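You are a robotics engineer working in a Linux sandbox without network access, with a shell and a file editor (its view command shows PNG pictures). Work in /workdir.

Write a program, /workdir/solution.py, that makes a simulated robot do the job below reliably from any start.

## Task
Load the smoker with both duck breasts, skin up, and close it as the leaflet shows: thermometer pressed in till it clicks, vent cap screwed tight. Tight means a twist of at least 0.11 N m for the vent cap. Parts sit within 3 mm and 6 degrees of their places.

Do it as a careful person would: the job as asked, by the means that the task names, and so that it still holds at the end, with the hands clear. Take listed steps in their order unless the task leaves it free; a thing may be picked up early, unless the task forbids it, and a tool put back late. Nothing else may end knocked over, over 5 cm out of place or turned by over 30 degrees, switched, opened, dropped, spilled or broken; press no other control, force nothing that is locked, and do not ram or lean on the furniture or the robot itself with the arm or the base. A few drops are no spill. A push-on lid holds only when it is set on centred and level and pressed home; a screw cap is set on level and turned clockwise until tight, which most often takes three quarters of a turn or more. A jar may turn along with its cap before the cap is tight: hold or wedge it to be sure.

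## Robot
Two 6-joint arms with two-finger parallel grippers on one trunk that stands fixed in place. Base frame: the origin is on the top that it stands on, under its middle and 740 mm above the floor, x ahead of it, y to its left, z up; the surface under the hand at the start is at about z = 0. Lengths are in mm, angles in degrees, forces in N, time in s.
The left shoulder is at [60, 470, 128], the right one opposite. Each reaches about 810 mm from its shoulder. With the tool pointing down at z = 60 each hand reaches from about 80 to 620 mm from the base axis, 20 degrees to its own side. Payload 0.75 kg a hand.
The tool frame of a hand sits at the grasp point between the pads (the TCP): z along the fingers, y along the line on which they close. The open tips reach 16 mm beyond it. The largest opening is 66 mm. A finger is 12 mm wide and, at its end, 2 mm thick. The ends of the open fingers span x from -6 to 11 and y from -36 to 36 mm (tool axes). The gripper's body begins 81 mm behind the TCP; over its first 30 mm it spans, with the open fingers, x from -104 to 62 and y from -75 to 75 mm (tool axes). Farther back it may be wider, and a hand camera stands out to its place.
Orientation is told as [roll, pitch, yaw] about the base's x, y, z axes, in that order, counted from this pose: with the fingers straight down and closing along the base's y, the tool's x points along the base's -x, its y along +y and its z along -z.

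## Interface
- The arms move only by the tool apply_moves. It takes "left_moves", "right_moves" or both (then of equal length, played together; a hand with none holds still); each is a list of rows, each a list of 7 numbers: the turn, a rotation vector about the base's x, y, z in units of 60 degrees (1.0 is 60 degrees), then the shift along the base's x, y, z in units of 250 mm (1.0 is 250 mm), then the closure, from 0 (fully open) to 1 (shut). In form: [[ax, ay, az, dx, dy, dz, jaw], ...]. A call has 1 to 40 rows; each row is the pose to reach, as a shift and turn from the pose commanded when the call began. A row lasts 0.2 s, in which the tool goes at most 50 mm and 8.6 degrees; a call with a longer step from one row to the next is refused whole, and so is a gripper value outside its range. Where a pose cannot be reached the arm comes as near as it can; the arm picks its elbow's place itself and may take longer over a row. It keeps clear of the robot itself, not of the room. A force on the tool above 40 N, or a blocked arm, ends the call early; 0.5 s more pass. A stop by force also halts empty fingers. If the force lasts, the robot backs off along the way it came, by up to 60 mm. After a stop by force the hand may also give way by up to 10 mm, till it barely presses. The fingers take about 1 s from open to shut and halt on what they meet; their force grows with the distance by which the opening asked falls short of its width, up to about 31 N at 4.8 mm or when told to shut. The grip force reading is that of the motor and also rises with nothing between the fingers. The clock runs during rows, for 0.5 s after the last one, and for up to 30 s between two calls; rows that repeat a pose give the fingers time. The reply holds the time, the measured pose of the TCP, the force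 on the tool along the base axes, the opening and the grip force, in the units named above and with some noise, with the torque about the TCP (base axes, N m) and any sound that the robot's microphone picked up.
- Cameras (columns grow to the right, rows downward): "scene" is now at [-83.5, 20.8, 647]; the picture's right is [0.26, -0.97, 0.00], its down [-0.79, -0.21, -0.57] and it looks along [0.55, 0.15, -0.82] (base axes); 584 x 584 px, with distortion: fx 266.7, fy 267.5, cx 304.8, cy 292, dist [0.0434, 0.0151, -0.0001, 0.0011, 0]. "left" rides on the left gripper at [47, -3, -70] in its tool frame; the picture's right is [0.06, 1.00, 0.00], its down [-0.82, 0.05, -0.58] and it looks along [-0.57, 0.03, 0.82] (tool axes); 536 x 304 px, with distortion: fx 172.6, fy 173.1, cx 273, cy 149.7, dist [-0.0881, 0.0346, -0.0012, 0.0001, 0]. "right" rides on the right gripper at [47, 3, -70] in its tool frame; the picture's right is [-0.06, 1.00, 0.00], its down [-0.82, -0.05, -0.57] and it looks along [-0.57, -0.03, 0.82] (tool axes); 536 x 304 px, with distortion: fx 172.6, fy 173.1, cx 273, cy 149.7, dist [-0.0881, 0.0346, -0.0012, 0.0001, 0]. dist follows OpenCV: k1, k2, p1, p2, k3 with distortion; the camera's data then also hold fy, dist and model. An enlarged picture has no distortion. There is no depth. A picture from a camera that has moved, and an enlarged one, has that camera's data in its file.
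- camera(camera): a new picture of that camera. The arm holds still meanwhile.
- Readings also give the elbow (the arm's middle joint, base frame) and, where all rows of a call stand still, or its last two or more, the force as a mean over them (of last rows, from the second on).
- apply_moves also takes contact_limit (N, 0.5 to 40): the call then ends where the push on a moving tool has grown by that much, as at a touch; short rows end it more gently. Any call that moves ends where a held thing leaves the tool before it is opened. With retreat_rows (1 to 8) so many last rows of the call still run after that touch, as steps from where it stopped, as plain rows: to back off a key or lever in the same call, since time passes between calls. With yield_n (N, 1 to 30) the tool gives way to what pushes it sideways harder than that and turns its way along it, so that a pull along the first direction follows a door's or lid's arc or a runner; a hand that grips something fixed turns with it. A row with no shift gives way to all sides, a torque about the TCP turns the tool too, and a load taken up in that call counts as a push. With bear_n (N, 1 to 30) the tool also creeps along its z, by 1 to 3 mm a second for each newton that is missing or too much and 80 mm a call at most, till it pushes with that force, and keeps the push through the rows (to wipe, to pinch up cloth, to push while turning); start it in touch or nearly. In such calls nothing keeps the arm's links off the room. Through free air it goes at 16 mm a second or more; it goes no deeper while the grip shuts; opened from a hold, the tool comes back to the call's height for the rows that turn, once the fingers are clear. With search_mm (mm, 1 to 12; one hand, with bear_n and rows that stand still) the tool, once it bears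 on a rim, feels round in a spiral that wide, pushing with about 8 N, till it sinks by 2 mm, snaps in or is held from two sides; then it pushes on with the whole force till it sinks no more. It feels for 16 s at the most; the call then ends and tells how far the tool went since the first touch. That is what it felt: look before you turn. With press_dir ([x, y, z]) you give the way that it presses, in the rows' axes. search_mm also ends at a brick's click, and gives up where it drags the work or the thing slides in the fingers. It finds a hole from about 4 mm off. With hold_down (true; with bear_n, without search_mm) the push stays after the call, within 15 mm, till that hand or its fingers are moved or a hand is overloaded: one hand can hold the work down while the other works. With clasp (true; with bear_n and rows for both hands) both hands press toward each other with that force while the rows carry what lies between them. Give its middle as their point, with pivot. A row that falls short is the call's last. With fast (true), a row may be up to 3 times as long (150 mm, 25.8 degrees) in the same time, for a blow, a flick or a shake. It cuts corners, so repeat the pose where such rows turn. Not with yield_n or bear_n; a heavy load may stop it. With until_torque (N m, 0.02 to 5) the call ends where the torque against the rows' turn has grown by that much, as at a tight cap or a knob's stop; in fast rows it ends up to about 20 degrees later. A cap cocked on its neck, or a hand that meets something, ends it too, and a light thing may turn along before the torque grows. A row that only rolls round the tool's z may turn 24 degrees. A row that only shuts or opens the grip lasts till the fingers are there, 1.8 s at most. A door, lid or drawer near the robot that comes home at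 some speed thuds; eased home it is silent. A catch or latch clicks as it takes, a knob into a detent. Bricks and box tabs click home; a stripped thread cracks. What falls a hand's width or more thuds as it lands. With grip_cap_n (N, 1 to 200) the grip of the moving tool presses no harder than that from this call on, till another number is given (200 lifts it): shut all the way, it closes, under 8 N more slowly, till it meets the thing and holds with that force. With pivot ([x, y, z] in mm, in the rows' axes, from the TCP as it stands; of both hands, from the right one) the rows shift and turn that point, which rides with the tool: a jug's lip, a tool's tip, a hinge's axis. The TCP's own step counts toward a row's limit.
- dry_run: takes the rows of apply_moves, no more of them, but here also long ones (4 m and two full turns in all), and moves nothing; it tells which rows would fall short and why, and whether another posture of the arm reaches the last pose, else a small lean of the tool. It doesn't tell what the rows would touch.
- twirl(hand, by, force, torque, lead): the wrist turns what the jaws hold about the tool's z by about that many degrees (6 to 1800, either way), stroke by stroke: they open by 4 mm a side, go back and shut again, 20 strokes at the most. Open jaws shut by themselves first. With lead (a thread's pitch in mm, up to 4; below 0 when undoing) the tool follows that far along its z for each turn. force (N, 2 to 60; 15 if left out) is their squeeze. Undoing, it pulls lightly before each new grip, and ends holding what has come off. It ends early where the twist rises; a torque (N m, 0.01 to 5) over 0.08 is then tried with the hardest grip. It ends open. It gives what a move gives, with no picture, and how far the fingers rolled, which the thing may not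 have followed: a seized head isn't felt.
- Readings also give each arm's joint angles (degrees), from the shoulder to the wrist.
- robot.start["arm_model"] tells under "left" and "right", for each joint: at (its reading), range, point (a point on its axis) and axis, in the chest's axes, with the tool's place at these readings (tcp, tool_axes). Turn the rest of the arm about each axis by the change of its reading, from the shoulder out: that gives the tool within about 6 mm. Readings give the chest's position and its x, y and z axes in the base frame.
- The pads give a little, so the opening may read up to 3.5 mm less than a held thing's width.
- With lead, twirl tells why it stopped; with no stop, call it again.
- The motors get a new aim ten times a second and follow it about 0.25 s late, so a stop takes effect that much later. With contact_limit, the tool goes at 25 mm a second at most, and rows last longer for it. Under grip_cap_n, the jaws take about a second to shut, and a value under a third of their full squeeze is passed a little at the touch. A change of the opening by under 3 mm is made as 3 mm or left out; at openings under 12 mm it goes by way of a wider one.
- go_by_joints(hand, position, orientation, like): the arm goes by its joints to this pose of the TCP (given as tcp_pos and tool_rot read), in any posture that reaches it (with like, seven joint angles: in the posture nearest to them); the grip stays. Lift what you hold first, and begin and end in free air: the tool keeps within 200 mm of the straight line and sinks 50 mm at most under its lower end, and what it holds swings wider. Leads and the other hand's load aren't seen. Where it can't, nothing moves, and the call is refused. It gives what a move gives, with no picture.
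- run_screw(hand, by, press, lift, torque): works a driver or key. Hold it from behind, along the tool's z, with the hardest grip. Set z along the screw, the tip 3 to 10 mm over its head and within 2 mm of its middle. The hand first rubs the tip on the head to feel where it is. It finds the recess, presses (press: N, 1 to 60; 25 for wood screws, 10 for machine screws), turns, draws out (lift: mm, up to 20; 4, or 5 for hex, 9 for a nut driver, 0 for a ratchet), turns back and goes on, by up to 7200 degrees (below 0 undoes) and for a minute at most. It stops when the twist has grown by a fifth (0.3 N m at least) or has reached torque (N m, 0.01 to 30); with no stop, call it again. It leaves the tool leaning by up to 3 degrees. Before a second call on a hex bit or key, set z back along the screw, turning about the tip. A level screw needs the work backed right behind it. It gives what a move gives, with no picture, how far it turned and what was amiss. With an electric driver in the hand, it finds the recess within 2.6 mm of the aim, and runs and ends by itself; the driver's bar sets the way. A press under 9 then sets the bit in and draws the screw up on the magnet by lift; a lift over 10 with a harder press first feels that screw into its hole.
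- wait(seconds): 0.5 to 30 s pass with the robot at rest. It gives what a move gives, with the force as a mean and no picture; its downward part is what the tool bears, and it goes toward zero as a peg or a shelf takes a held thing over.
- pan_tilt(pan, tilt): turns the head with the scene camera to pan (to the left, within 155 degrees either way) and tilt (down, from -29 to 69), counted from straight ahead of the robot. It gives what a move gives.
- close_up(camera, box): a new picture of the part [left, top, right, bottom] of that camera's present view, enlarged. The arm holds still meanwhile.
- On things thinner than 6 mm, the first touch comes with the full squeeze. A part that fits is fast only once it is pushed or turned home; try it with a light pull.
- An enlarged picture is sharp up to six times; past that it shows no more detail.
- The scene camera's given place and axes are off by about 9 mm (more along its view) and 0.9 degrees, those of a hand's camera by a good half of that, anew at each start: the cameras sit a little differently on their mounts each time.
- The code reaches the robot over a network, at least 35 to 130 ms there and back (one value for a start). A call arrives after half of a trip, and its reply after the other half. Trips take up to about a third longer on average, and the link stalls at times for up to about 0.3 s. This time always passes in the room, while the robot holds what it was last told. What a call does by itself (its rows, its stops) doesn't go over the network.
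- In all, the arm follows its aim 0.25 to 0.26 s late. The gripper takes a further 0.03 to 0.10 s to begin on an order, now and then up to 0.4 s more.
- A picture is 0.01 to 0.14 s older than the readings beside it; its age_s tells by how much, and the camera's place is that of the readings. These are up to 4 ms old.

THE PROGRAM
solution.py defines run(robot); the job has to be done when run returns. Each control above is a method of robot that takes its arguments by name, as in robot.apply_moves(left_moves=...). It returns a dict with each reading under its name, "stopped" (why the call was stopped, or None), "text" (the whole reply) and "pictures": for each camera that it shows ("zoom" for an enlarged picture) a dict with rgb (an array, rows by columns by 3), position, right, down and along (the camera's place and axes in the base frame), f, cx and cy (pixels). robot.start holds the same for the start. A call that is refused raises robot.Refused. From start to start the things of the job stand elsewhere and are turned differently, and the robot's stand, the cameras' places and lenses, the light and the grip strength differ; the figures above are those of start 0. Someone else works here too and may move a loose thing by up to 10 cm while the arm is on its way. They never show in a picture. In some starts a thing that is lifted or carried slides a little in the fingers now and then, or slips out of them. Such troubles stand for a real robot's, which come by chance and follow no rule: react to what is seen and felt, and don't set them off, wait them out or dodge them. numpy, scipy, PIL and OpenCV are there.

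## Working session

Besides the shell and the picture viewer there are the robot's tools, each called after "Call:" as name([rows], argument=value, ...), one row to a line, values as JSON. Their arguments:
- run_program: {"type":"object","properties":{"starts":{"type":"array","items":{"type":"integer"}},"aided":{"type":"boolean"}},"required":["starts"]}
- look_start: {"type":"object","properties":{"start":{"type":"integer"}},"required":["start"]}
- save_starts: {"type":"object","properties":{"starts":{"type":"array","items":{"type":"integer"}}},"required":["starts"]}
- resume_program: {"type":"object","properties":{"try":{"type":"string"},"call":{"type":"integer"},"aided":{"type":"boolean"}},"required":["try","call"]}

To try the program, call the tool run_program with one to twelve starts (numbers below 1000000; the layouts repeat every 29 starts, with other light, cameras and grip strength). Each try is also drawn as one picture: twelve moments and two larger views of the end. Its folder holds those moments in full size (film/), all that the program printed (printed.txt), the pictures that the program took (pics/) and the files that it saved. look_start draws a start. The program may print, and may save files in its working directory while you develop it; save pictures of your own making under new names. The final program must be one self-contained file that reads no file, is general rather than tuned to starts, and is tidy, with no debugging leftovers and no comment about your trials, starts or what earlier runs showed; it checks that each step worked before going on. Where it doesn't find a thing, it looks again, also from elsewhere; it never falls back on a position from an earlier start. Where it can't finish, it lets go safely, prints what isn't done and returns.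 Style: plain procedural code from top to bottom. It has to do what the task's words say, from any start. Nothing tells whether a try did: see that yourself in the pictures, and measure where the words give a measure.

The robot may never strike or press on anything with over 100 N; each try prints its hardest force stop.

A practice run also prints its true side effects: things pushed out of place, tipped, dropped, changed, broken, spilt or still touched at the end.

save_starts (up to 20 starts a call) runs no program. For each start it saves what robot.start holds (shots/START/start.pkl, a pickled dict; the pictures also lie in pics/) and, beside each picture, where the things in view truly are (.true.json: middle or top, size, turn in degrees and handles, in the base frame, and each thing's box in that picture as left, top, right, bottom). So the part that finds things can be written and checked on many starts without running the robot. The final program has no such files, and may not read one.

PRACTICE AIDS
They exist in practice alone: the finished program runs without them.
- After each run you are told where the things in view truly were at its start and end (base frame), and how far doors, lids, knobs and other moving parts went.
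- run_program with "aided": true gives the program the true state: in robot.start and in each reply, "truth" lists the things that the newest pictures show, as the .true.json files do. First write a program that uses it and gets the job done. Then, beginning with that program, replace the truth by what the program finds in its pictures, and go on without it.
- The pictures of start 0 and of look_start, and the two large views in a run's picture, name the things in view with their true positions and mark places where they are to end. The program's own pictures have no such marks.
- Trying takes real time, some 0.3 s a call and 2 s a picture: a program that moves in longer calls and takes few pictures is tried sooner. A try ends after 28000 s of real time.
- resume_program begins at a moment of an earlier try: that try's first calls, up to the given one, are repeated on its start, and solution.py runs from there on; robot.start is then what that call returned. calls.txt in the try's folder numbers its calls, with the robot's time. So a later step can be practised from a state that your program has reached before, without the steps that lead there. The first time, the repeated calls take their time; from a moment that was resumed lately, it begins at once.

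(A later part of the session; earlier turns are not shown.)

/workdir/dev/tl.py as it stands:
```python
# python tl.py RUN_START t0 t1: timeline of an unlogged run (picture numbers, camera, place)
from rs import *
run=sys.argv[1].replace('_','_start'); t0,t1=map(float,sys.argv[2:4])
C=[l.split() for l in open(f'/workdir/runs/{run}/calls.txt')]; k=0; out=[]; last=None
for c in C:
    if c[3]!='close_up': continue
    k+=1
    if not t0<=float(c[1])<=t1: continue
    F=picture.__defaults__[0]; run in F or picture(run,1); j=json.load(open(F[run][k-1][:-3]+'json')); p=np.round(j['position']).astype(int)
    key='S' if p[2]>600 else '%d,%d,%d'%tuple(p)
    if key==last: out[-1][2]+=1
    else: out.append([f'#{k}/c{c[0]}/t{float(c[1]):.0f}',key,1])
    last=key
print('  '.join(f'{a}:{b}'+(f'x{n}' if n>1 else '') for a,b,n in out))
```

```bash
cd /workdir/dev; cat rs.py raw.py; python tl.py 043_470 0 1600 | fold -w 220
```

```text
# restore a pickled state of a run
from off import *
def restore(run,tag):
    f=sorted(glob.glob(f'/workdir/runs/{run}/state_{tag}*.pkl'),key=len)[0]; S=pickle.load(open(f,'rb')); fake(run); args=S.pop('args',None); state.update(S); return args
def picture(run,no,F={}):
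    if run not in F: F[run]=sorted(glob.glob(f'/workdir/runs/{run}/pics/*_zoom.png'),key=lambda f:int(f.split('/')[-1].split('_')[0]))
    f=F[run][no-1]; p=json.load(open(f[:-3]+'json')); p['rgb']=cv2.imread(f)[:,:,::-1].copy(); p['no']=no; return p
def why(name,inverted=False,top=12):
    src=where(name); wide,narrow=(gripper_cloud(w) for w in grip_of(name,np.eye(4)@DOWN)[2:]); out=[]
    for h in HANDS:
        for g,e in grasps(kind_of(name),inverted):
            T=src@g; s=max(strain(h,p) for p in (T,shift(z=hover_height(name,src))@T,T@shift(z=-45)))
            if s==np.inf or tilt_of(T@DOWN)>75: continue
            c=clearance(h,wide,[T@shift(z=-z) for z in (0,20,45)]+[shift(z=30)@T],[name],[(BULK[kind_of(name)],src)])
            out.append((c.min(),h,tilt_of(T@DOWN),tilt_of(g@DOWN),s,c,T[:3,3]))
    for o in sorted(out,key=lambda o:-o[0])[:top]: print(o[1],'tool tilt %.0f lean %.0f strain %.1f'%o[2:5],o[5],o[6])
def why2(name,inverted=False,top=8):
    src=where(name); wide=gripper_cloud(grip_of(name,DOWN)[2]); out=[]
    for h in HANDS:
        for g,e in grasps(kind_of(name),inverted,True):
            T=src@g; s=max(strain(h,p) for p in (T,shift(z=hover_height(name,src))@T,T@shift(z=-45)))
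            if s==np.inf: continue
            poses=[T@shift(z=-z) for z in (0,20,45)]+[shift(z=30)@T]; ex=[(BULK[kind_of(name)],src),pan_wall(T)]
            out.append((clearance(h,wide,poses,[name],ex).min(),h,T,g,poses,ex))
    for c,h,T,g,poses,ex in sorted(out,key=lambda o:-o[0])[:top]:
        per=np.array([clearance(h,p[None],poses,[name],ex) for p in wide]); i,j=np.unravel_index(per.argmin(),per.shape)
        print(h,'c %.1f tool tilt %.0f'%(c,tilt_of(T@DOWN)),g[:3,3],'worst',wide[i],j,'pan frame',carry(inv(where('pan'))@poses[j],wide[i,:3]))
# python raw.py scale cols RUN_START:no ... raw pictures
from rs import *
sc=float(sys.argv[1]); cols=int(sys.argv[2]); ims=[]
for a in sys.argv[3:]:
    r,n=a.split(':'); r=r.replace('_','_start'); p=picture(r,int(n)); im=(255*(p['rgb'][:,:,::-1]/255.)**.8).astype(np.uint8); k=sc*536/im.shape[1]*(.567 if im.shape[0]>400 else 1)
    im=cv2.resize(im,None,fx=k,fy=k,interpolation=cv2.INTER_AREA); cv2.putText(im,a,(3,12),0,.4,(0,255,255),1); ims.append(im)
rows=[]; 
for i in range(0,len(ims),cols):
    H=max(x.shape[0] for x in ims[i:i+cols]); rows.append(np.hstack([np.pad(x,((0,H-x.shape[0]),(0,0),(0,0))) for x in ims[i:i+cols]]))
W=max(r.shape[1] for r in rows); cv2.imwrite('/workdir/view/a.png',np.vstack([np.pad(r,((0,0),(0,W-r.shape[1]),(0,0))) for r in rows]))
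#1/c4/t4:217,467,358x4  #5/c10/t9:216,-467,358x2  #7/c13/t10:215,-468,358x2  #9/c15/t11:Sx18  #27/c34/t38:281,264,270  #28/c36/t42:265,188,240  #29/c40/t55:238,-21,270  #30/c42/t59:197,38,250  #31/c45/t69:Sx8  #39/c55/t7
6:243,326,171  #40/c56/t80:242,326,170x2  #42/c60/t94:176,432,170  #43/c62/t96:176,430,133  #44/c64/t97:176,432,103  #45/c67/t101:177,432,132  #46/c69/t111:259,79,335  #47/c70/t111:S  #48/c73/t119:303,-149,410  #49/c74/t
119:S  #50/c76/t121:303,-112,402  #51/c82/t131:216,483,224  #52/c85/t137:Sx17  #69/c103/t148:274,84,357  #70/c104/t148:S  #71/c107/t157:296,-167,328  #72/c108/t157:S  #73/c110/t159:297,-131,318  #74/c116/t169:234,481,243
  #75/c119/t175:Sx17  #92/c137/t186:250,76,309  #93/c138/t186:S  #94/c141/t195:256,-147,398  #95/c142/t196:S  #96/c144/t197:264,-114,391  #97/c150/t207:210,482,199  #98/c153/t213:Sx17  #115/c171/t227:137,344,127  #116/c1
72/t227:S  #117/c174/t229:137,343,101  #118/c175/t229:S  #119/c181/t240:245,372,167x2  #121/c183/t242:245,372,166  #122/c187/t264:41,227,62  #123/c189/t266:68,246,37  #124/c191/t268:91,260,20  #125/c194/t272:92,260,50  #
126/c196/t282:175,4,233  #127/c197/t282:S  #128/c200/t297:176,-50,390  #129/c203/t301:196,-47,354  #130/c205/t303:214,-44,323  #131/c210/t314:213,-44,325  #132/c215/t324:237,-472,260  #133/c218/t328:Sx17  #150/c236/t337:
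206,-10,98  #151/c237/t337:S  #152/c239/t340:208,-9,68  #153/c240/t340:S  #154/c248/t357:113,137,185  #155/c249/t361:113,137,186  #156/c250/t362:113,136,186  #157/c255/t380:129,-45,145  #158/c258/t382:128,-37,111  #159/c
260/t384:129,-28,81  #160/c265/t388:131,-31,113  #161/c268/t399:306,-79,313  #162/c269/t400:S  #163/c272/t408:267,134,375  #164/c274/t409:265,100,360  #165/c276/t411:261,71,346  #166/c282/t424:261,69,347  #167/c284/t429:
271,228,181  #168/c285/t430:S  #169/c287/t431:271,228,182  #170/c288/t431:S  #171/c291/t435:272,228,94  #172/c292/t435:S  #173/c298/t440:272,227,95  #174/c299/t440:S  #175/c301/t442:274,228,87  #176/c302/t442:S  #177/c30
6/t448:272,228,185  #178/c309/t452:Sx9  #187/c320/t458:357,450,171  #188/c321/t458:357,450,172  #189/c322/t459:357,449,172  #190/c325/t463:411,450,176  #191/c329/t466:410,448,138  #192/c331/t468:411,447,106  #193/c334/t4
72:410,447,134  #194/c336/t476:301,244,200  #195/c337/t476:S  #196/c339/t477:303,244,200  #197/c340/t478:S  #198/c344/t482:301,245,120  #199/c345/t482:S  #200/c347/t485:303,245,107  #201/c348/t485:S  #202/c352/t491:304,2
46,202  #203/c355/t496:Sx10  #213/c367/t502:223,582,179  #214/c369/t504:225,596,134  #215/c371/t506:225,596,102  #216/c374/t509:226,595,132  #217/c376/t514:299,245,198  #218/c377/t514:S  #219/c379/t515:302,247,198  #220/
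c380/t516:S  #221/c384/t520:302,246,132  #222/c385/t520:S  #223/c387/t521:300,248,131  #224/c388/t521:S  #225/c396/t527:301,248,127  #226/c397/t528:S  #227/c399/t529:299,248,126  #228/c400/t529:S  #229/c404/t535:299,247,
199x2  #231/c408/t540:Sx21  #252/c431/t553:306,242,184  #253/c433/t555:298,245,155  #254/c435/t556:299,245,123  #255/c438/t561:299,245,207  #256/c440/t562:303,246,199  #257/c441/t562:S  #258/c443/t564:302,246,196  #259/c
444/t564:S  #260/c447/t567:302,246,130  #261/c448/t567:S  #262/c453/t571:301,248,128  #263/c454/t571:S  #264/c458/t574:302,246,125  #265/c459/t574:S  #266/c463/t579:300,248,201x2  #268/c467/t584:Sx12  #280/c481/t591:424,
613,198  #281/c485/t594:420,610,164  #282/c487/t596:419,609,132  #283/c490/t599:419,609,162  #284/c492/t604:308,252,225  #285/c493/t605:S  #286/c495/t606:310,254,222  #287/c496/t606:S  #288/c505/t614:308,253,161  #289/c5
06/t615:S  #290/c510/t618:309,253,158  #291/c511/t618:S  #292/c519/t624:310,251,158  #293/c520/t624:S  #294/c524/t627:309,252,156  #295/c525/t627:S  #296/c529/t633:308,254,226x2  #298/c533/t637:Sx25  #323/c560/t652:319,2
81,220  #324/c563/t655:315,275,181  #325/c565/t657:313,268,150  #326/c568/t661:312,267,218  #327/c570/t666:191,83,160  #328/c571/t667:S  #329/c573/t669:189,82,132  #330/c574/t669:Sx10  #340/c591/t689:304,247,194  #341/c5
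93/t691:303,246,156  #342/c595/t693:303,246,123  #343/c604/t706:Sx16  #359/c622/t744:237,309,252  #360/c625/t750:311,243,189  #361/c627/t751:305,247,158  #362/c629/t753:306,246,125  #363/c632/t757:305,246,208  #364/c634/
t760:302,243,199  #365/c635/t760:S  #366/c640/t764:302,245,197  #367/c641/t764:S  #368/c649/t772:302,245,130  #369/c650/t772:S  #370/c653/t774:301,246,129  #371/c654/t774:S  #372/c662/t780:302,245,125  #373/c663/t781:S  
#374/c667/t786:303,245,196  #375/c668/t787:303,244,196  #376/c671/t791:Sx12  #388/c685/t800:95,38,195  #389/c687/t802:98,40,156  #390/c689/t804:100,39,125  #391/c692/t807:100,40,155  #392/c694/t814:308,253,222  #393/c695
/t814:S  #394/c697/t815:310,253,222  #395/c698/t815:S  #396/c701/t819:307,253,160  #397/c702/t819:S  #398/c705/t821:307,252,158  #399/c706/t821:S  #400/c710/t827:308,251,225x2  #402/c714/t832:Sx15  #417/c732/t847:288,-65
,174  #418/c737/t852:298,-62,138  #419/c743/t869:Sx15  #434/c760/t880:248,-30,173  #435/c765/t884:250,-33,135  #436/c767/t886:252,-37,104  #437/c770/t890:250,-37,131  #438/c772/t895:276,230,194  #439/c773/t895:S  #440/c7
76/t897:275,228,192  #441/c777/t898:S  #442/c780/t900:275,227,161  #443/c781/t900:S  #444/c783/t902:274,227,156  #445/c784/t902:S  #446/c788/t907:274,227,195x2  #448/c792/t912:Sx32  #480/c827/t931:206,-169,171  #481/c829
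/t932:205,-170,131  #482/c831/t934:208,-171,100  #483/c834/t938:209,-170,129  #484/c836/t943:131,-47,133  #485/c837/t943:S  #486/c839/t946:131,-52,106  #487/c840/t946:Sx2  #489/c849/t962:133,45,160  #490/c851/t963:136,47
,123  #491/c853/t965:136,48,92  #492/c856/t969:137,46,122  #493/c858/t974:349,280,195  #494/c859/t974:S  #495/c861/t975:350,278,196  #496/c862/t975:S  #497/c869/t981:348,279,162  #498/c870/t982:S  #499/c874/t985:349,279,
157  #500/c875/t985:S  #501/c879/t989:350,279,200x2  #503/c883/t994:Sx18  #521/c903/t1006:450,-134,182  #522/c906/t1009:450,-137,140  #523/c908/t1010:449,-138,109  #524/c911/t1014:449,-139,137  #525/c913/t1019:118,-132,1
50  #526/c914/t1020:S  #527/c916/t1022:120,-140,119  #528/c917/t1022:Sx2  #530/c926/t1039:147,-16,170  #531/c928/t1041:142,-23,132  #532/c930/t1043:140,-28,101  #533/c934/t1047:141,-30,128  #534/c936/t1056:311,160,195  #
535/c937/t1056:S  #536/c941/t1059:312,161,196  #537/c942/t1059:S  #538/c946/t1062:313,162,184  #539/c947/t1062:S  #540/c949/t1065:314,161,174  #541/c950/t1065:S  #542/c954/t1071:315,160,217  #543/c957/t1077:Sx9  #552/c96
8/t1085:335,-218,185  #553/c969/t1088:336,-218,185x2  #555/c973/t1101:344,-326,194  #556/c975/t1103:337,-331,156  #557/c977/t1104:331,-340,127  #558/c980/t1108:330,-341,176  #559/c986/t1119:Sx11  #570/c999/t1140:313,-234
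,178  #571/c1000/t1143:314,-234,179  #572/c1001/t1146:314,-233,179  #573/c1005/t1188:304,-278,158  #574/c1007/t1190:323,-292,129  #575/c1009/t1191:338,-302,105  #576/c1012/t1195:339,-303,153  #577/c1015/t1212:135,-50,142
  #578/c1016/t1212:S  #579/c1018/t1214:141,-51,117  #580/c1019/t1215:S  #581/c1027/t1230:142,112,174  #582/c1028/t1235:142,111,174x2  #584/c1032/t1243:204,10,168  #585/c1036/t1247:181,12,138  #586/c1038/t1248:163,15,113 
 #587/c1041/t1252:161,15,164  #588/c1043/t1257:348,304,215  #589/c1044/t1258:S  #590/c1047/t1260:349,303,219  #591/c1048/t1260:S  #592/c1053/t1264:350,304,202  #593/c1054/t1264:S  #594/c1056/t1266:351,303,192  #595/c1057
/t1267:S  #596/c1061/t1272:351,304,234  #597/c1064/t1276:S  #598/c1067/t1281:385,291,273  #599/c1095/t1308:388,289,263  #600/c1098/t1312:Sx8  #608/c1108/t1320:42,-198,138x3  #611/c1115/t1335:73,-57,170  #612/c1117/t1336:
66,-53,129  #613/c1119/t1338:57,-52,99  #614/c1122/t1342:56,-51,127  #615/c1124/t1346:254,182,220  #616/c1125/t1346:S  #617/c1126/t1347:254,182,220  #618/c1127/t1347:S  #619/c1130/t1349:254,183,213  #620/c1131/t1350:S  #
621/c1135/t1352:254,183,213  #622/c1136/t1353:S  #623/c1138/t1355:255,182,201  #624/c1139/t1356:S  #625/c1143/t1361:255,183,242  #626/c1146/t1366:S  #627/c1149/t1374:270,119,263  #628/c1152/t1376:269,121,224  #629/c1154/
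t1378:270,122,192  #630/c1196/t1421:270,123,188  #631/c1240/t1466:266,124,193  #632/c1283/t1509:270,120,189  #633/c1315/t1537:274,214,235
```

```bash
cd /workdir/dev; ls -t | head -60; echo; cat harness.py; echo ----; cat exp12.py; echo ----; cat lg2.py; ls ../runs | sed 's/_start.*//' | uniq -c | tr '\n' ' '; nproc; free -g
```

```text
mock.py
src_v11
sol_043.py
a.txt
b.txt
rs.py
t53.py
off.py
prog.py
e28.py
__pycache__
exp18.py
t52.py
e27.py
src_v10
t51.py
t50.pkl
t50.py
exp13.py
sets.json
t45.py
t44.py
e26.py
t43.py
harness.py
exp17.py
e25.py
t42.py
exp17.txt
e24.py
t41.py
e23.py
base439.pkl
t40.py
e22.py
src_v9
t39.py
fresh.pkl
t38.py
t37.py
t34.py
tl2.py
t33.py
t32.py
seatings.pkl
t31.py
t30.py
t29.py
exp16.py
tl.py
sol_034.py
t28.py
e21.py
e20.py
src_v8
t27.py
exp15.txt
sol_031.py
exp15.py
e19.py

from off import *
LOG=open('log.txt','w'); N=[0]; VIEWS=[]
os.makedirs('ov',exist_ok=True)
def pr(*a): print(f"[{state['reply'].get('t',0):.0f}]",*a,file=LOG,flush=True)
def f1(v): return ' '.join(f'{x:.1f}' for x in np.ravel(v))
def wrap(name,after):
    g=getattr(P,name)
    def w(*a,**k):
        r=g(*a,**k); after(r,*a,**k); return r
    setattr(P,name,w); globals()[name]=w
_fit=P.fit; LAST={}
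def fitw(views,T,root,*a,**k):
    r=_fit(views,T,root,*a,**k); LAST.update(T0=T,T=T@twist(root@r[0]),sup=r[2],m=norm(r[0]),d=root@r[0]); return r
P.fit=fitw
_snap=P.snap
def snapw(cam,box=None):
    p=_snap(cam,box); N[0]+=1; p['no']=N[0]; return p
P.snap=snapw
def m_after(r,p,cam,name,*a,**k):
    q=LAST['sup'].mean() if len(LAST['sup']) else 0; sc=screens_for(name,cam+' camera')
    if 'no' not in p: return
    pr(f"  see#{p['no']} {cam[0]} {name} {'ok' if r else 'FAIL' if r is False else 'none'} q{q:.2f} n{len(LAST['sup'])} m{LAST['m']:.1f} d {f1(LAST['d'])}")
    p['ov']=overlay(p,kind_of(name),LAST['T'],sc,im=p.get('ov'),col=(0,0,255) if 'ov' not in p else (0,255,0))
    im=p['ov'].copy(); cv2.putText(im,f"#{p['no']} {name} {q:.2f} t{state['reply'].get('t',0):.0f}",(4,16),0,.5,(0,255,255),1); cv2.imwrite(f"ov/{p['no']:03d}.jpg",im)
    VIEWS.append(dict(no=p['no'],name=name,cam=cam,T=LAST['T'],T0=LAST['T0'],q=q,ok=bool(r),sc=sc,f=p['f'],cx=p['cx'],cy=p['cy'],mask=np.packbits(p['mask']<1e4),held=holder(name),W=where(name)))
wrap('measure',m_after)
DRV=[]
def r_after(r,reply):
    if 'drive' in state: DRV.append({h:(state['drive'][h].get('command',state['q'][h]).copy(),state['q'][h].copy(),reply[h+'_wrist_force'],reply[h+'_moment'],reply['t']) for h in HANDS})
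    if reply.get('stopped'): pr('  STOP',reply['stopped'])
    t=reply.get('text','')
    for l in t.split('\n'):
        if any(w in l.lower() for w in('heard','short','felt')): pr('  TEXT',l[:200])
wrap('note_reply',r_after)
_sj=P.set_jaw
def set_jaw(h,w,**k):
    T=where(h); r=_sj(h,w,**k); pr(f"  jaw {h[0]} {w:.0f} -> {r} F{state['reply'][h+'_gripper_force']} moved {f1((where(h)-T)[:3,3])}"); return r
P.set_jaw=set_jaw
wrap('offset',lambda r,n,T: pr('  off',n,f1(r),'xy',f1((inv(where('pan'))@where(n))[:2,3]),'F',(state['reply'][holder(n)+'_wrist_force'][2],round(state['errors'][SLOT[holder(n)][16]],2)) if holder(n) else ''))
for n in('take','put','calibrate_fingers','calibrate_arm','close_in','set_down','hand_over','seated','inspect','locate','take_stock','locate_pan','press_thermometer','tighten_cap','screw_stroke','recover','install','in_place','lay_aside','nudge'):
    wrap(n,lambda r,*a,n=n,**k: pr(n.upper(),*[x for x in a if isinstance(x,str)],r,f'cpu {time.process_time():.0f}'))
P.FINISH.update(thermometer=P.press_thermometer,cap=P.tighten_cap)
wrap('travel',lambda r,h,T: r or pr('TRAVEL',h,False))
wrap('plan',lambda r,n,*a,**k: pr('PLAN',n,*((r[0],r[2],f'lean {tilt_of(r[1]@DOWN):.0f}',f1(r[3][:3,3]),f'{yaw_of(r[3]):.0f}','span %.0f'%norm(wrist_of(r[0],where(n)@r[1]))) if r else ['none'])))
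def d_after(r,n,pics,cam,*a):
    pr('  detect',n,cam,f"#{pics[0].get('no')} {r[0]:.2f}",*([f1(r[1][:3,3]),f'yaw {yaw_of(r[1]):.0f} tilt {tilt_of(r[1]):.0f}'] if r[1] is not None else []))
wrap('detect',d_after)
TRACE=[0]
def s_after(r,h,*a,**k):
    if TRACE[0]:
        R=state['reply']; pr('    R',f1(where(h)[:3,3]),'F',R[h+'_wrist_force'],'Mz %.3f'%P.twist_felt(h),'q5 %.0f'%state['q'][h][5],'w',R[h+'_width'],R[h+'_gripper_force'])
wrap('send',s_after)
def traced(n):
    g=getattr(P,n)
    def w(*a):
        TRACE[0]=1; r=g(*a); TRACE[0]=0; return r
    setattr(P,n,w); return w
traced('screw_stroke'); P.FINISH['thermometer']=traced('press_thermometer')
def dump(): pickle.dump(VIEWS,open('views.pkl','wb')); pickle.dump(DRV,open('drv.pkl','wb'))
def report(robot,only=None,far=125):
    r=robot.close_up(camera='scene',box=[0,0,584,584]); N[0]+=1
    if not r.get('truth'): return
    tr=truths(r['truth']); json.dump(r['truth'],open(f'truth_{N[0]}.json','w'))
    if 'pan' not in tr: return
    pan=truepose(tr['pan'])
    for n,t in tr.items():
        d=inv(pan)@truepose(t); d=d if abs(yaw_of(inv(pan)@where('pan')))<90 else turn(z=180)@d
        if n!='pan' and norm(d[:2,3])<far and (only is None or kind_of(only)==kind_of(n)): pr('TRUE',n,f1(d[:3,3]),f"yaw {yaw_of(d):.0f} tilt {t['tilt']}",*(['centre',f1(t['centre'])] if far>200 else []),'| believed',*([f1((inv(where('pan'))@where(only or n))[:3,3]),f'tilt {tilt_of(where(only or n)):.0f}'] if (only or n) in state['poses'] else []))
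wrap('hunt',lambda r,n,pics,cam,*a,**k: pr('  hunt',n,cam,f"#{pics[0].get('no')} {r[0]:.2f}",*([f1(r[1][:3,3]),f'yaw {yaw_of(r[1]):.0f} tilt {tilt_of(r[1]):.0f}'] if r[1] is not None else [])))
wrap('mend_contents',lambda r,*a: r and pr('MEND',r,False))

def keep_state(tag,**more): pickle.dump(more|{k:v for k,v in state.items() if k not in('robot','lens','before','reply')}|{'reply':{k:v for k,v in state['reply'].items() if k!='pictures'}},open(f"state_{tag}.pkl",'wb'))
wrap('plan',lambda r,n,*a,**k: r or keep_state(f"{n}_{state['reply'].get('t',0):.0f}"))

_hunt=P.hunt
def huntw(n,pics,cam,points,radius,covered=None,former=None):
    keep_state(f"hunt_{n}_{cam}_{pics[0].get('no')}",args=(n,[p.get('no') for p in pics],cam,points,radius,former and [p.get('no') for p in former]))
    return _hunt(n,pics,cam,points,radius,covered,former)
P.hunt=huntw
wrap('level_places',lambda r,c,n: pr('  level',c,n,*[f1(x) for x in r]))
----
from harness import *
import harness,traceback
def run(robot):
    if type(robot).__name__!='Mock':
        wrap('seated',lambda r,*a: report(robot,a[0])); wrap('recover',lambda r,*a: report(robot,a[0],1e4))
    try: P.run(robot); report(robot)
    except Exception: pr(traceback.format_exc())
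    pr('END',sorted(state['fitted']),f'cpu {time.process_time():.0f}'); dump()
----
# python lg2.py RUN START [t0 t1]: medium log of recoveries
import sys,re
t0,t1=(float(x) for x in (sys.argv[3:5] or (0,1e9)))
for l in open(f'/workdir/runs/{sys.argv[1]}_start{sys.argv[2]}/log.txt'):
    m=re.match(r'\[(\d+)\] +(.*)',l)
    if not m or not t0<=int(m.group(1))<=t1: continue
    w=m.group(2); k=w.split()[0] if w else ''
    if k in('off','jaw','R','LOCATE_PAN','TAKE_STOCK','RECOVER','TRAVEL','INSPECT') or k.startswith('see#'): continue
    if k in('CLOSE_IN','LOCATE','IN_PLACE','CALIBRATE_ARM','CALIBRATE_FINGERS') and 'True' in w or k=='detect' and int(m.group(1))<45: continue
    w=re.sub(r' cpu \d+','',w); w=re.sub(r'(\d)\.\d\b',r'\1',w) if k not in('detect','hunt') else re.sub(r'(\d)\.\d(?= )',r'\1',w)
    w=w.replace('stopped in row','').replace('the commanded pose is now the measured one','').replace('thermometer','th').replace(' believed',' bel').replace('tilt ','t').replace('yaw ','y').replace('centre','c')
    print(m.group(1),w[:105])
      1 002       1 004       1 005       2 006       3 007      12 008       1 009       2 010       1 011       1 012       6 013       7 014       1 015       3 016       3 017       3 018       1 019       1 020       1 021       1 022      12 023       6 024      12 025      12 026      12 027      12 028       8 029      12 030      12 031       1 032       1 033      12 034       1 035       1 036       1 037      10 038      12 039       1 040       1 041       1 042      12 043 2
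               total        used        free      shared  buff/cache   available
Mem:               3           0           3           0           0           3
Swap:              0           0           0
```

```bash
cd /workdir; python - <<'E'
import cv2,numpy as np
for k,group in enumerate(([459,460,461,462],[463,466,469,474],[479,483,485])):
    ims=[cv2.imread(f'runs/043_start{s}/film.png')[:600] for s in group]
    ims=[np.vstack([np.hstack([im[r*200:(r+1)*200,c*320:c*320+262] for c in range(4)]) for r in range(3)]) for im in ims]
    for s,im in zip(group,ims): cv2.putText(im,str(s),(2,40),0,.6,(0,255,255),2)
    while len(ims)<4: ims.append(0*ims[0])
    cv2.imwrite(f'view/f{k}.png',np.vstack([np.hstack(ims[:2]),np.hstack(ims[2:])]))
E
ls runs/043_start470/film; ls runs/038_start1012 | head
```

```text
00_0s.png
01_38s.png
02_93s.png
03_168s.png
04_239s.png
05_351s.png
06_497s.png
07_680s.png
08_912s.png
09_1133s.png
10_1327s.png
11_1543s.png
calls.txt
drv.pkl
film
film.png
log.txt
ov
pics
printed.txt
solution.py
state_hunt_thermometer_left_302.pkl
```

```bash
cd /workdir; grep -h "TRUE \(tray\|rack\|duck\)" runs/038_start1012/log.txt; cat runs/038_start1012/truth_*.json | head -c 1500; echo; for f in runs/0{28,30,38,39}_start*/log.txt; do grep -H "TRUE \(tray\|rack\)" $f | sed 's/runs\///; s/\/log.txt:/ /' | head -2; done | cut -c1-120
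```

```text
[205] TRUE tray 0.1 -1.0 30.5 yaw 179 tilt 0 | believed 0.7 -0.7 30.4 tilt 0
[251] TRUE rack -0.0 -0.0 34.0 yaw 179 tilt 0 | believed 0.7 0.2 34.4 tilt 0
[314] TRUE duck1 -51.4 -0.3 62.0 yaw -1 tilt 0 | believed -50.6 -0.3 62.0 tilt 0
[383] TRUE duck1 -51.4 -0.3 62.0 yaw -1 tilt 0 | believed 50.0 0.8 62.0 tilt 0
[383] TRUE duck2 49.4 0.0 62.0 yaw -1 tilt 0 | believed 50.0 0.8 62.0 tilt 0
[1776] TRUE tray 0.3 -2.0 30.5 yaw -180 tilt 0 | believed 1.4 -0.2 30.4 tilt 0
[1776] TRUE rack 0.1 -1.0 34.0 yaw -180 tilt 0 | believed 0.4 0.4 34.4 tilt 0
[1776] TRUE duck1 -51.3 -1.2 62.0 yaw 0 tilt 0 | believed -50.9 0.3 62.0 tilt 0
[1776] TRUE duck2 49.4 0.9 62.0 yaw 0 tilt 0 | believed 50.0 0.8 62.0 tilt 0
[{"name": "smoker pan", "centre": [371.0, 27.0, 47.0], "size": [284.0, 165.0, 94.0], "yaw": -7.0, "tilt": 0, "foot_top_z": [0.0, 94.0]}, {"name": "steel cup", "centre": [370.0, 26.0, 12.0], "size": [56.0, 56.0, 16.0], "yaw": 29.0, "tilt": 0, "foot_top_z": [4.0, 20.0]}, {"name": "oak chip puck", "centre": [371.0, 27.0, 19.0], "size": [47.0, 47.0, 19.0], "yaw": 169.0, "tilt": 0, "foot_top_z": [9.0, 28.0]}, {"name": "drip tray", "centre": [371.0, 26.0, 41.0], "size": [226.0, 151.0, 21.0], "yaw": 172.0, "tilt": 0, "foot_top_z": [30.0, 51.0]}, {"name": "wire rack", "centre": [460.0, 410.0, 37.0], "size": [203.0, 130.0, 56.0], "yaw": -90.0, "tilt": 0, "foot_top_z": [9.0, 65.0]}, {"name": "duck breast", "centre": [280.0, -265.0, 22.0], "size": [55.0, 122.0, 26.0], "yaw": -85.0, "tilt": 0, "foot_top_z": [9.0, 35.0]}, {"name": "duck breast", "centre": [280.0, -355.0, 22.0], "size": [55.0, 122.0, 26.0], "yaw": -93.0, "tilt": 0, "foot_top_z": [9.0, 35.0]}, {"name": "smoker lid", "centre": [443.0, -290.0, 29.0], "size": [240.0, 165.0, 39.0], "yaw": -90.0, "tilt": 0, "foot_top_z":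 [9.0, 48.0]}, {"name": "dial thermometer", "centre": [292.0, -523.0, 27.0], "size": [44.0, 44.0, 50.0], "yaw": 141.0, "tilt": 175, "foot_top_z": [-1.0, 54.0]}, {"name": "vent cap", "centre": [168.0, -205.0, 9.0], "size": [32.0, 32.0, 17.0], "yaw": 105.0, "tilt": 0, "foot_top_z": [0.0, 17.0]}, {"name": "blue tea towel", "centre": [324.0, -590.0, 26.0], "corners": [[188.0, -576.0, 9.0], [459.0, -651.0, 16.0], [463
028_start319 [195] TRUE tray -196.1 -59.6 174.5 yaw 160 tilt 7 centre 256.0 413.0 185.0 | believed -195.4 -61.5 176.3 ti
028_start319 [216] TRUE tray -194.8 -44.6 175.5 yaw -21 tilt 7 centre 271.0 412.0 186.0 | believed -194.9 -50.5 177.7 ti
028_start321 [347] TRUE tray 2.0 -2.0 30.5 yaw 0 tilt 0 | believed 2.2 -2.8 30.1 tilt 0
028_start321 [347] TRUE tray 2.0 -2.0 30.5 yaw 0 tilt 0 centre 384.0 72.0 41.0 | believed 2.2 -0.0 26.7 tilt 1
028_start322 [188] TRUE tray 0.0 0.0 30.5 yaw 180 tilt 0 | believed -0.2 0.3 30.7 tilt 0
028_start322 [229] TRUE rack -1.3 -0.6 34.0 yaw 179 tilt 0 | believed 1.2 -0.2 34.1 tilt 2
028_start324 [786] TRUE tray 2.0 1.0 30.5 yaw 0 tilt 0 | believed 1.3 0.4 31.2 tilt 0
028_start324 [862] TRUE rack -1.0 -0.0 34.0 yaw 0 tilt 0 | believed 0.7 -0.7 33.1 tilt 0
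028_start325 [211] TRUE tray -0.8 0.6 30.5 yaw 179 tilt 0 | believed -1.3 -0.1 30.2 tilt 0
028_start325 [248] TRUE rack 0.0 -0.0 34.0 yaw 179 tilt 0 | believed 0.4 -0.5 34.6 tilt 0
028_start328 [187] TRUE tray 1.0 -1.0 30.5 yaw 180 tilt 0 | believed 0.8 -0.4 30.5 tilt 0
028_start328 [229] TRUE rack 1.0 -0.0 34.0 yaw -1 tilt 0 | believed 0.6 0.9 33.9 tilt 0
028_start329 [202] TRUE tray 1.4 -1.7 30.5 yaw 180 tilt 0 | believed 1.2 -0.9 30.7 tilt 0
028_start329 [244] TRUE rack 0.2 -1.0 34.0 yaw 180 tilt 0 | believed 1.8 -0.7 33.9 tilt 0
028_start334 [187] TRUE tray -396.0 -66.0 9.5 yaw -170 tilt 0 centre 242.0 616.0 20.0 | believed -395.2 -67.4 11.5 tilt 
028_start334 [264] TRUE tray 2.0 0.0 30.5 yaw 180 tilt 0 | believed 1.9 -0.2 30.7 tilt 0
028_start336 [257] TRUE tray 7.1 -3.2 41.5 yaw 180 tilt 20 centre 376.0 61.0 52.0 | believed 2.3 -7.2 54.1 tilt 23
028_start336 [320] TRUE tray 7.1 -3.2 41.5 yaw 180 tilt 20 centre 376.0 61.0 52.0 | believed 2.6 -6.8 53.7 tilt 23
028_start339 [249] TRUE tray 0.0 -2.2 30.5 yaw 179 tilt 0 | believed -1.0 -2.9 30.9 tilt 0
028_start339 [249] TRUE tray 0.0 -2.2 30.5 yaw 179 tilt 0 centre 344.0 69.0 41.0 | believed 0.4 -3.4 28.8 tilt 0
028_start344 [193] TRUE tray 1.0 -0.1 30.5 yaw 180 tilt 0 | believed -0.1 0.5 30.9 tilt 0
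028_start344 [237] TRUE rack -1.1 -0.9 34.0 yaw 180 tilt 0 | believed -0.2 -0.1 33.5 tilt 0
028_start347 [336] TRUE tray -1.0 -0.3 30.5 yaw -0 tilt 0 | believed -0.5 -0.2 30.7 tilt 0
028_start347 [380] TRUE rack -0.7 -1.2 34.0 yaw -180 tilt 0 | believed 0.6 -1.1 34.1 tilt 0
030_start378 [250] TRUE tray 1.3 -0.6 30.5 yaw 180 tilt 0 | believed 2.8 -0.0 30.2 tilt 0
030_start378 [250] TRUE tray 1.3 -0.6 30.5 yaw 180 tilt 0 centre 326.0 9.0 41.0 | believed 4.3 0.4 27.5 tilt 2
030_start380 [192] TRUE tray 2.2 0.3 30.5 yaw 180 tilt 0 | believed 1.7 0.1 30.7 tilt 0
030_start380 [208] TRUE rack 137.8 308.5 9.0 yaw -106 tilt 0 centre 372.0 573.0 37.0 | believed 135.6 310.8 12.9 tilt 0
030_start381 [207] TRUE tray -0.8 -1.8 30.5 yaw 180 tilt 0 | believed -1.5 -1.8 30.8 tilt 0
030_start381 [207] TRUE tray -0.8 -1.8 30.5 yaw 180 tilt 0 centre 333.0 63.0 41.0 | believed 2.6 -2.1 24.8 tilt 1
030_start384 [189] TRUE tray 1.3 0.5 30.5 yaw 180 tilt 0 | believed 0.4 -0.2 30.5 tilt 0
030_start384 [225] TRUE rack 0.0 0.0 34.0 yaw 180 tilt 0 | believed 1.0 -0.8 34.5 tilt 0
030_start385 [212] TRUE tray 0.5 -1.3 30.5 yaw -180 tilt 0 | believed 0.3 -2.0 30.4 tilt 0
030_start385 [212] TRUE tray 0.5 -1.3 30.5 yaw -180 tilt 0 centre 314.0 38.0 41.0 | believed 2.4 -2.8 27.1 tilt 1
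030_start389 [195] TRUE tray 0.3 -0.9 30.5 yaw -180 tilt 0 | believed 0.9 -0.6 30.4 tilt 0
030_start389 [239] TRUE rack -0.9 -0.3 34.0 yaw -180 tilt 0 | believed -0.2 0.8 34.0 tilt 0
030_start391 [238] TRUE tray 0.0 0.0 30.5 yaw -180 tilt 0 | believed 0.4 -0.5 30.4 tilt 0
030_start391 [290] TRUE rack 0.0 0.0 34.0 yaw -180 tilt 0 | believed 0.5 -0.9 34.1 tilt 1
030_start395 [195] TRUE tray -1.0 1.0 30.5 yaw -0 tilt 0 | believed -0.7 1.1 30.6 tilt 0
030_start395 [244] TRUE rack -1.0 -0.0 34.0 yaw 179 tilt 0 | believed -0.7 -0.0 34.0 tilt 0
030_start397 [187] TRUE tray 0.4 0.9 30.5 yaw 179 tilt 0 | believed 0.1 -0.2 30.2 tilt 0
030_start397 [238] TRUE rack 0.0 0.0 34.0 yaw 179 tilt 0 | believed 1.0 -0.4 34.1 tilt 0
030_start398 [188] TRUE tray -1.0 2.0 30.5 yaw 180 tilt 0 | believed -0.7 1.3 30.3 tilt 0
030_start398 [243] TRUE rack 1.0 -0.0 34.0 yaw -179 tilt 0 | believed 1.0 -0.2 34.2 tilt 0
030_start400 [209] TRUE tray 1.2 1.9 30.5 yaw -179 tilt 0 | believed 0.7 0.5 30.4 tilt 0
030_start400 [246] TRUE rack 1.2 1.9 34.0 yaw -180 tilt 0 | believed 1.0 0.2 34.1 tilt 0
030_start403 [249] TRUE tray 1.1 -0.9 30.5 yaw 180 tilt 0 | believed 0.5 -1.0 30.5 tilt 0
030_start403 [301] TRUE rack 1.1 -0.9 34.0 yaw 180 tilt 0 | believed 1.1 -0.4 34.3 tilt 0
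038_start1010 [202] TRUE tray 0.0 0.0 30.5 yaw 180 tilt 0 | believed -0.4 0.3 30.4 tilt 0
038_start1010 [252] TRUE rack 0.2 -1.0 34.0 yaw 180 tilt 0 | believed 0.1 -0.5 34.4 tilt 0
038_start1011 [183] TRUE tray 0.8 -2.1 30.5 yaw 180 tilt 0 | believed 1.2 -1.5 30.4 tilt 0
038_start1011 [230] TRUE rack -0.2 -2.0 34.0 yaw 180 tilt 0 | believed 0.8 -0.4 34.4 tilt 0
038_start1012 [205] TRUE tray 0.1 -1.0 30.5 yaw 179 tilt 0 | believed 0.7 -0.7 30.4 tilt 0
038_start1012 [251] TRUE rack -0.0 -0.0 34.0 yaw 179 tilt 0 | believed 0.7 0.2 34.4 tilt 0
038_start1013 [214] TRUE tray -401.7 -42.0 9.5 yaw -12 tilt 0 centre 258.0 427.0 20.0 | believed -400.6 -46.0 11.0 tilt 
038_start1013 [308] TRUE tray 0.9 -2.0 30.5 yaw -0 tilt 0 | believed 0.8 -2.4 30.4 tilt 0
038_start1014 [282] TRUE tray 1.0 0.3 30.5 yaw -0 tilt 0 | believed 1.2 0.2 30.4 tilt 0
038_start1014 [326] TRUE rack 1.2 -0.7 34.0 yaw -180 tilt 0 | believed 1.2 -0.6 34.4 tilt 0
038_start438 [195] TRUE tray 0.6 -1.3 30.5 yaw 180 tilt 0 | believed -0.1 -1.0 30.4 tilt 0
038_start438 [240] TRUE rack -0.3 -0.9 34.0 yaw 180 tilt 0 | believed 0.4 -1.2 34.4 tilt 0
038_start439 [210] TRUE tray -1.8 -1.4 30.5 yaw 180 tilt 0 | believed -2.4 -2.3 30.4 tilt 0
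038_start439 [210] TRUE tray -1.8 -1.4 30.5 yaw 180 tilt 0 centre 332.0 63.0 41.0 | believed -1.0 -0.7 28.6 tilt 1
038_start449 [242] TRUE tray 0.0 0.0 30.5 yaw -180 tilt 0 | believed 0.2 0.3 30.4 tilt 0
038_start449 [304] TRUE rack 0.0 0.0 34.0 yaw -180 tilt 0 | believed 0.7 -0.3 34.4 tilt 0
038_start453 [222] TRUE tray -1.1 2.0 30.5 yaw -0 tilt 0 | believed -0.9 1.5 30.4 tilt 0
038_start453 [235] TRUE rack 418.6 -9.4 9.0 yaw -175 tilt 0 centre 381.0 536.0 37.0 | believed 425.0 -12.1 3.7 tilt 0
038_start455 [202] TRUE tray 0.5 -1.3 30.5 yaw 179 tilt 0 | believed -0.2 -2.4 30.4 tilt 0
038_start455 [202] TRUE tray 0.5 -1.3 30.5 yaw 179 tilt 0 centre 344.0 70.0 41.0 | believed 1.0 -2.5 28.9 tilt 1
039_start1165 [156] TRUE tray 2.0 0.0 30.5 yaw 0 tilt 0 | believed 1.8 -0.7 30.4 tilt 0
039_start1165 [182] TRUE rack 78.7 364.4 9.0 yaw -98 tilt 0 centre 409.0 273.0 37.0 | believed 83.6 367.0 5.2 tilt 1
039_start1169 [103] TRUE tray 1.0 -1.0 30.5 yaw 180 tilt 0 | believed 1.5 -0.8 30.4 tilt 0
039_start1169 [127] TRUE rack -405.8 131.1 9.0 yaw 1 tilt 0 centre 441.0 623.0 37.0 | believed -410.8 131.3 7.1 tilt 0
039_start1179 [110] TRUE tray 1.0 -2.0 30.5 yaw 0 tilt 0 | believed 1.0 -1.7 30.4 tilt 0
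039_start1179 [110] TRUE tray 1.0 -2.0 30.5 yaw 0 tilt 0 centre 306.0 19.0 41.0 | believed 0.9 -4.4 34.0 tilt 1
```

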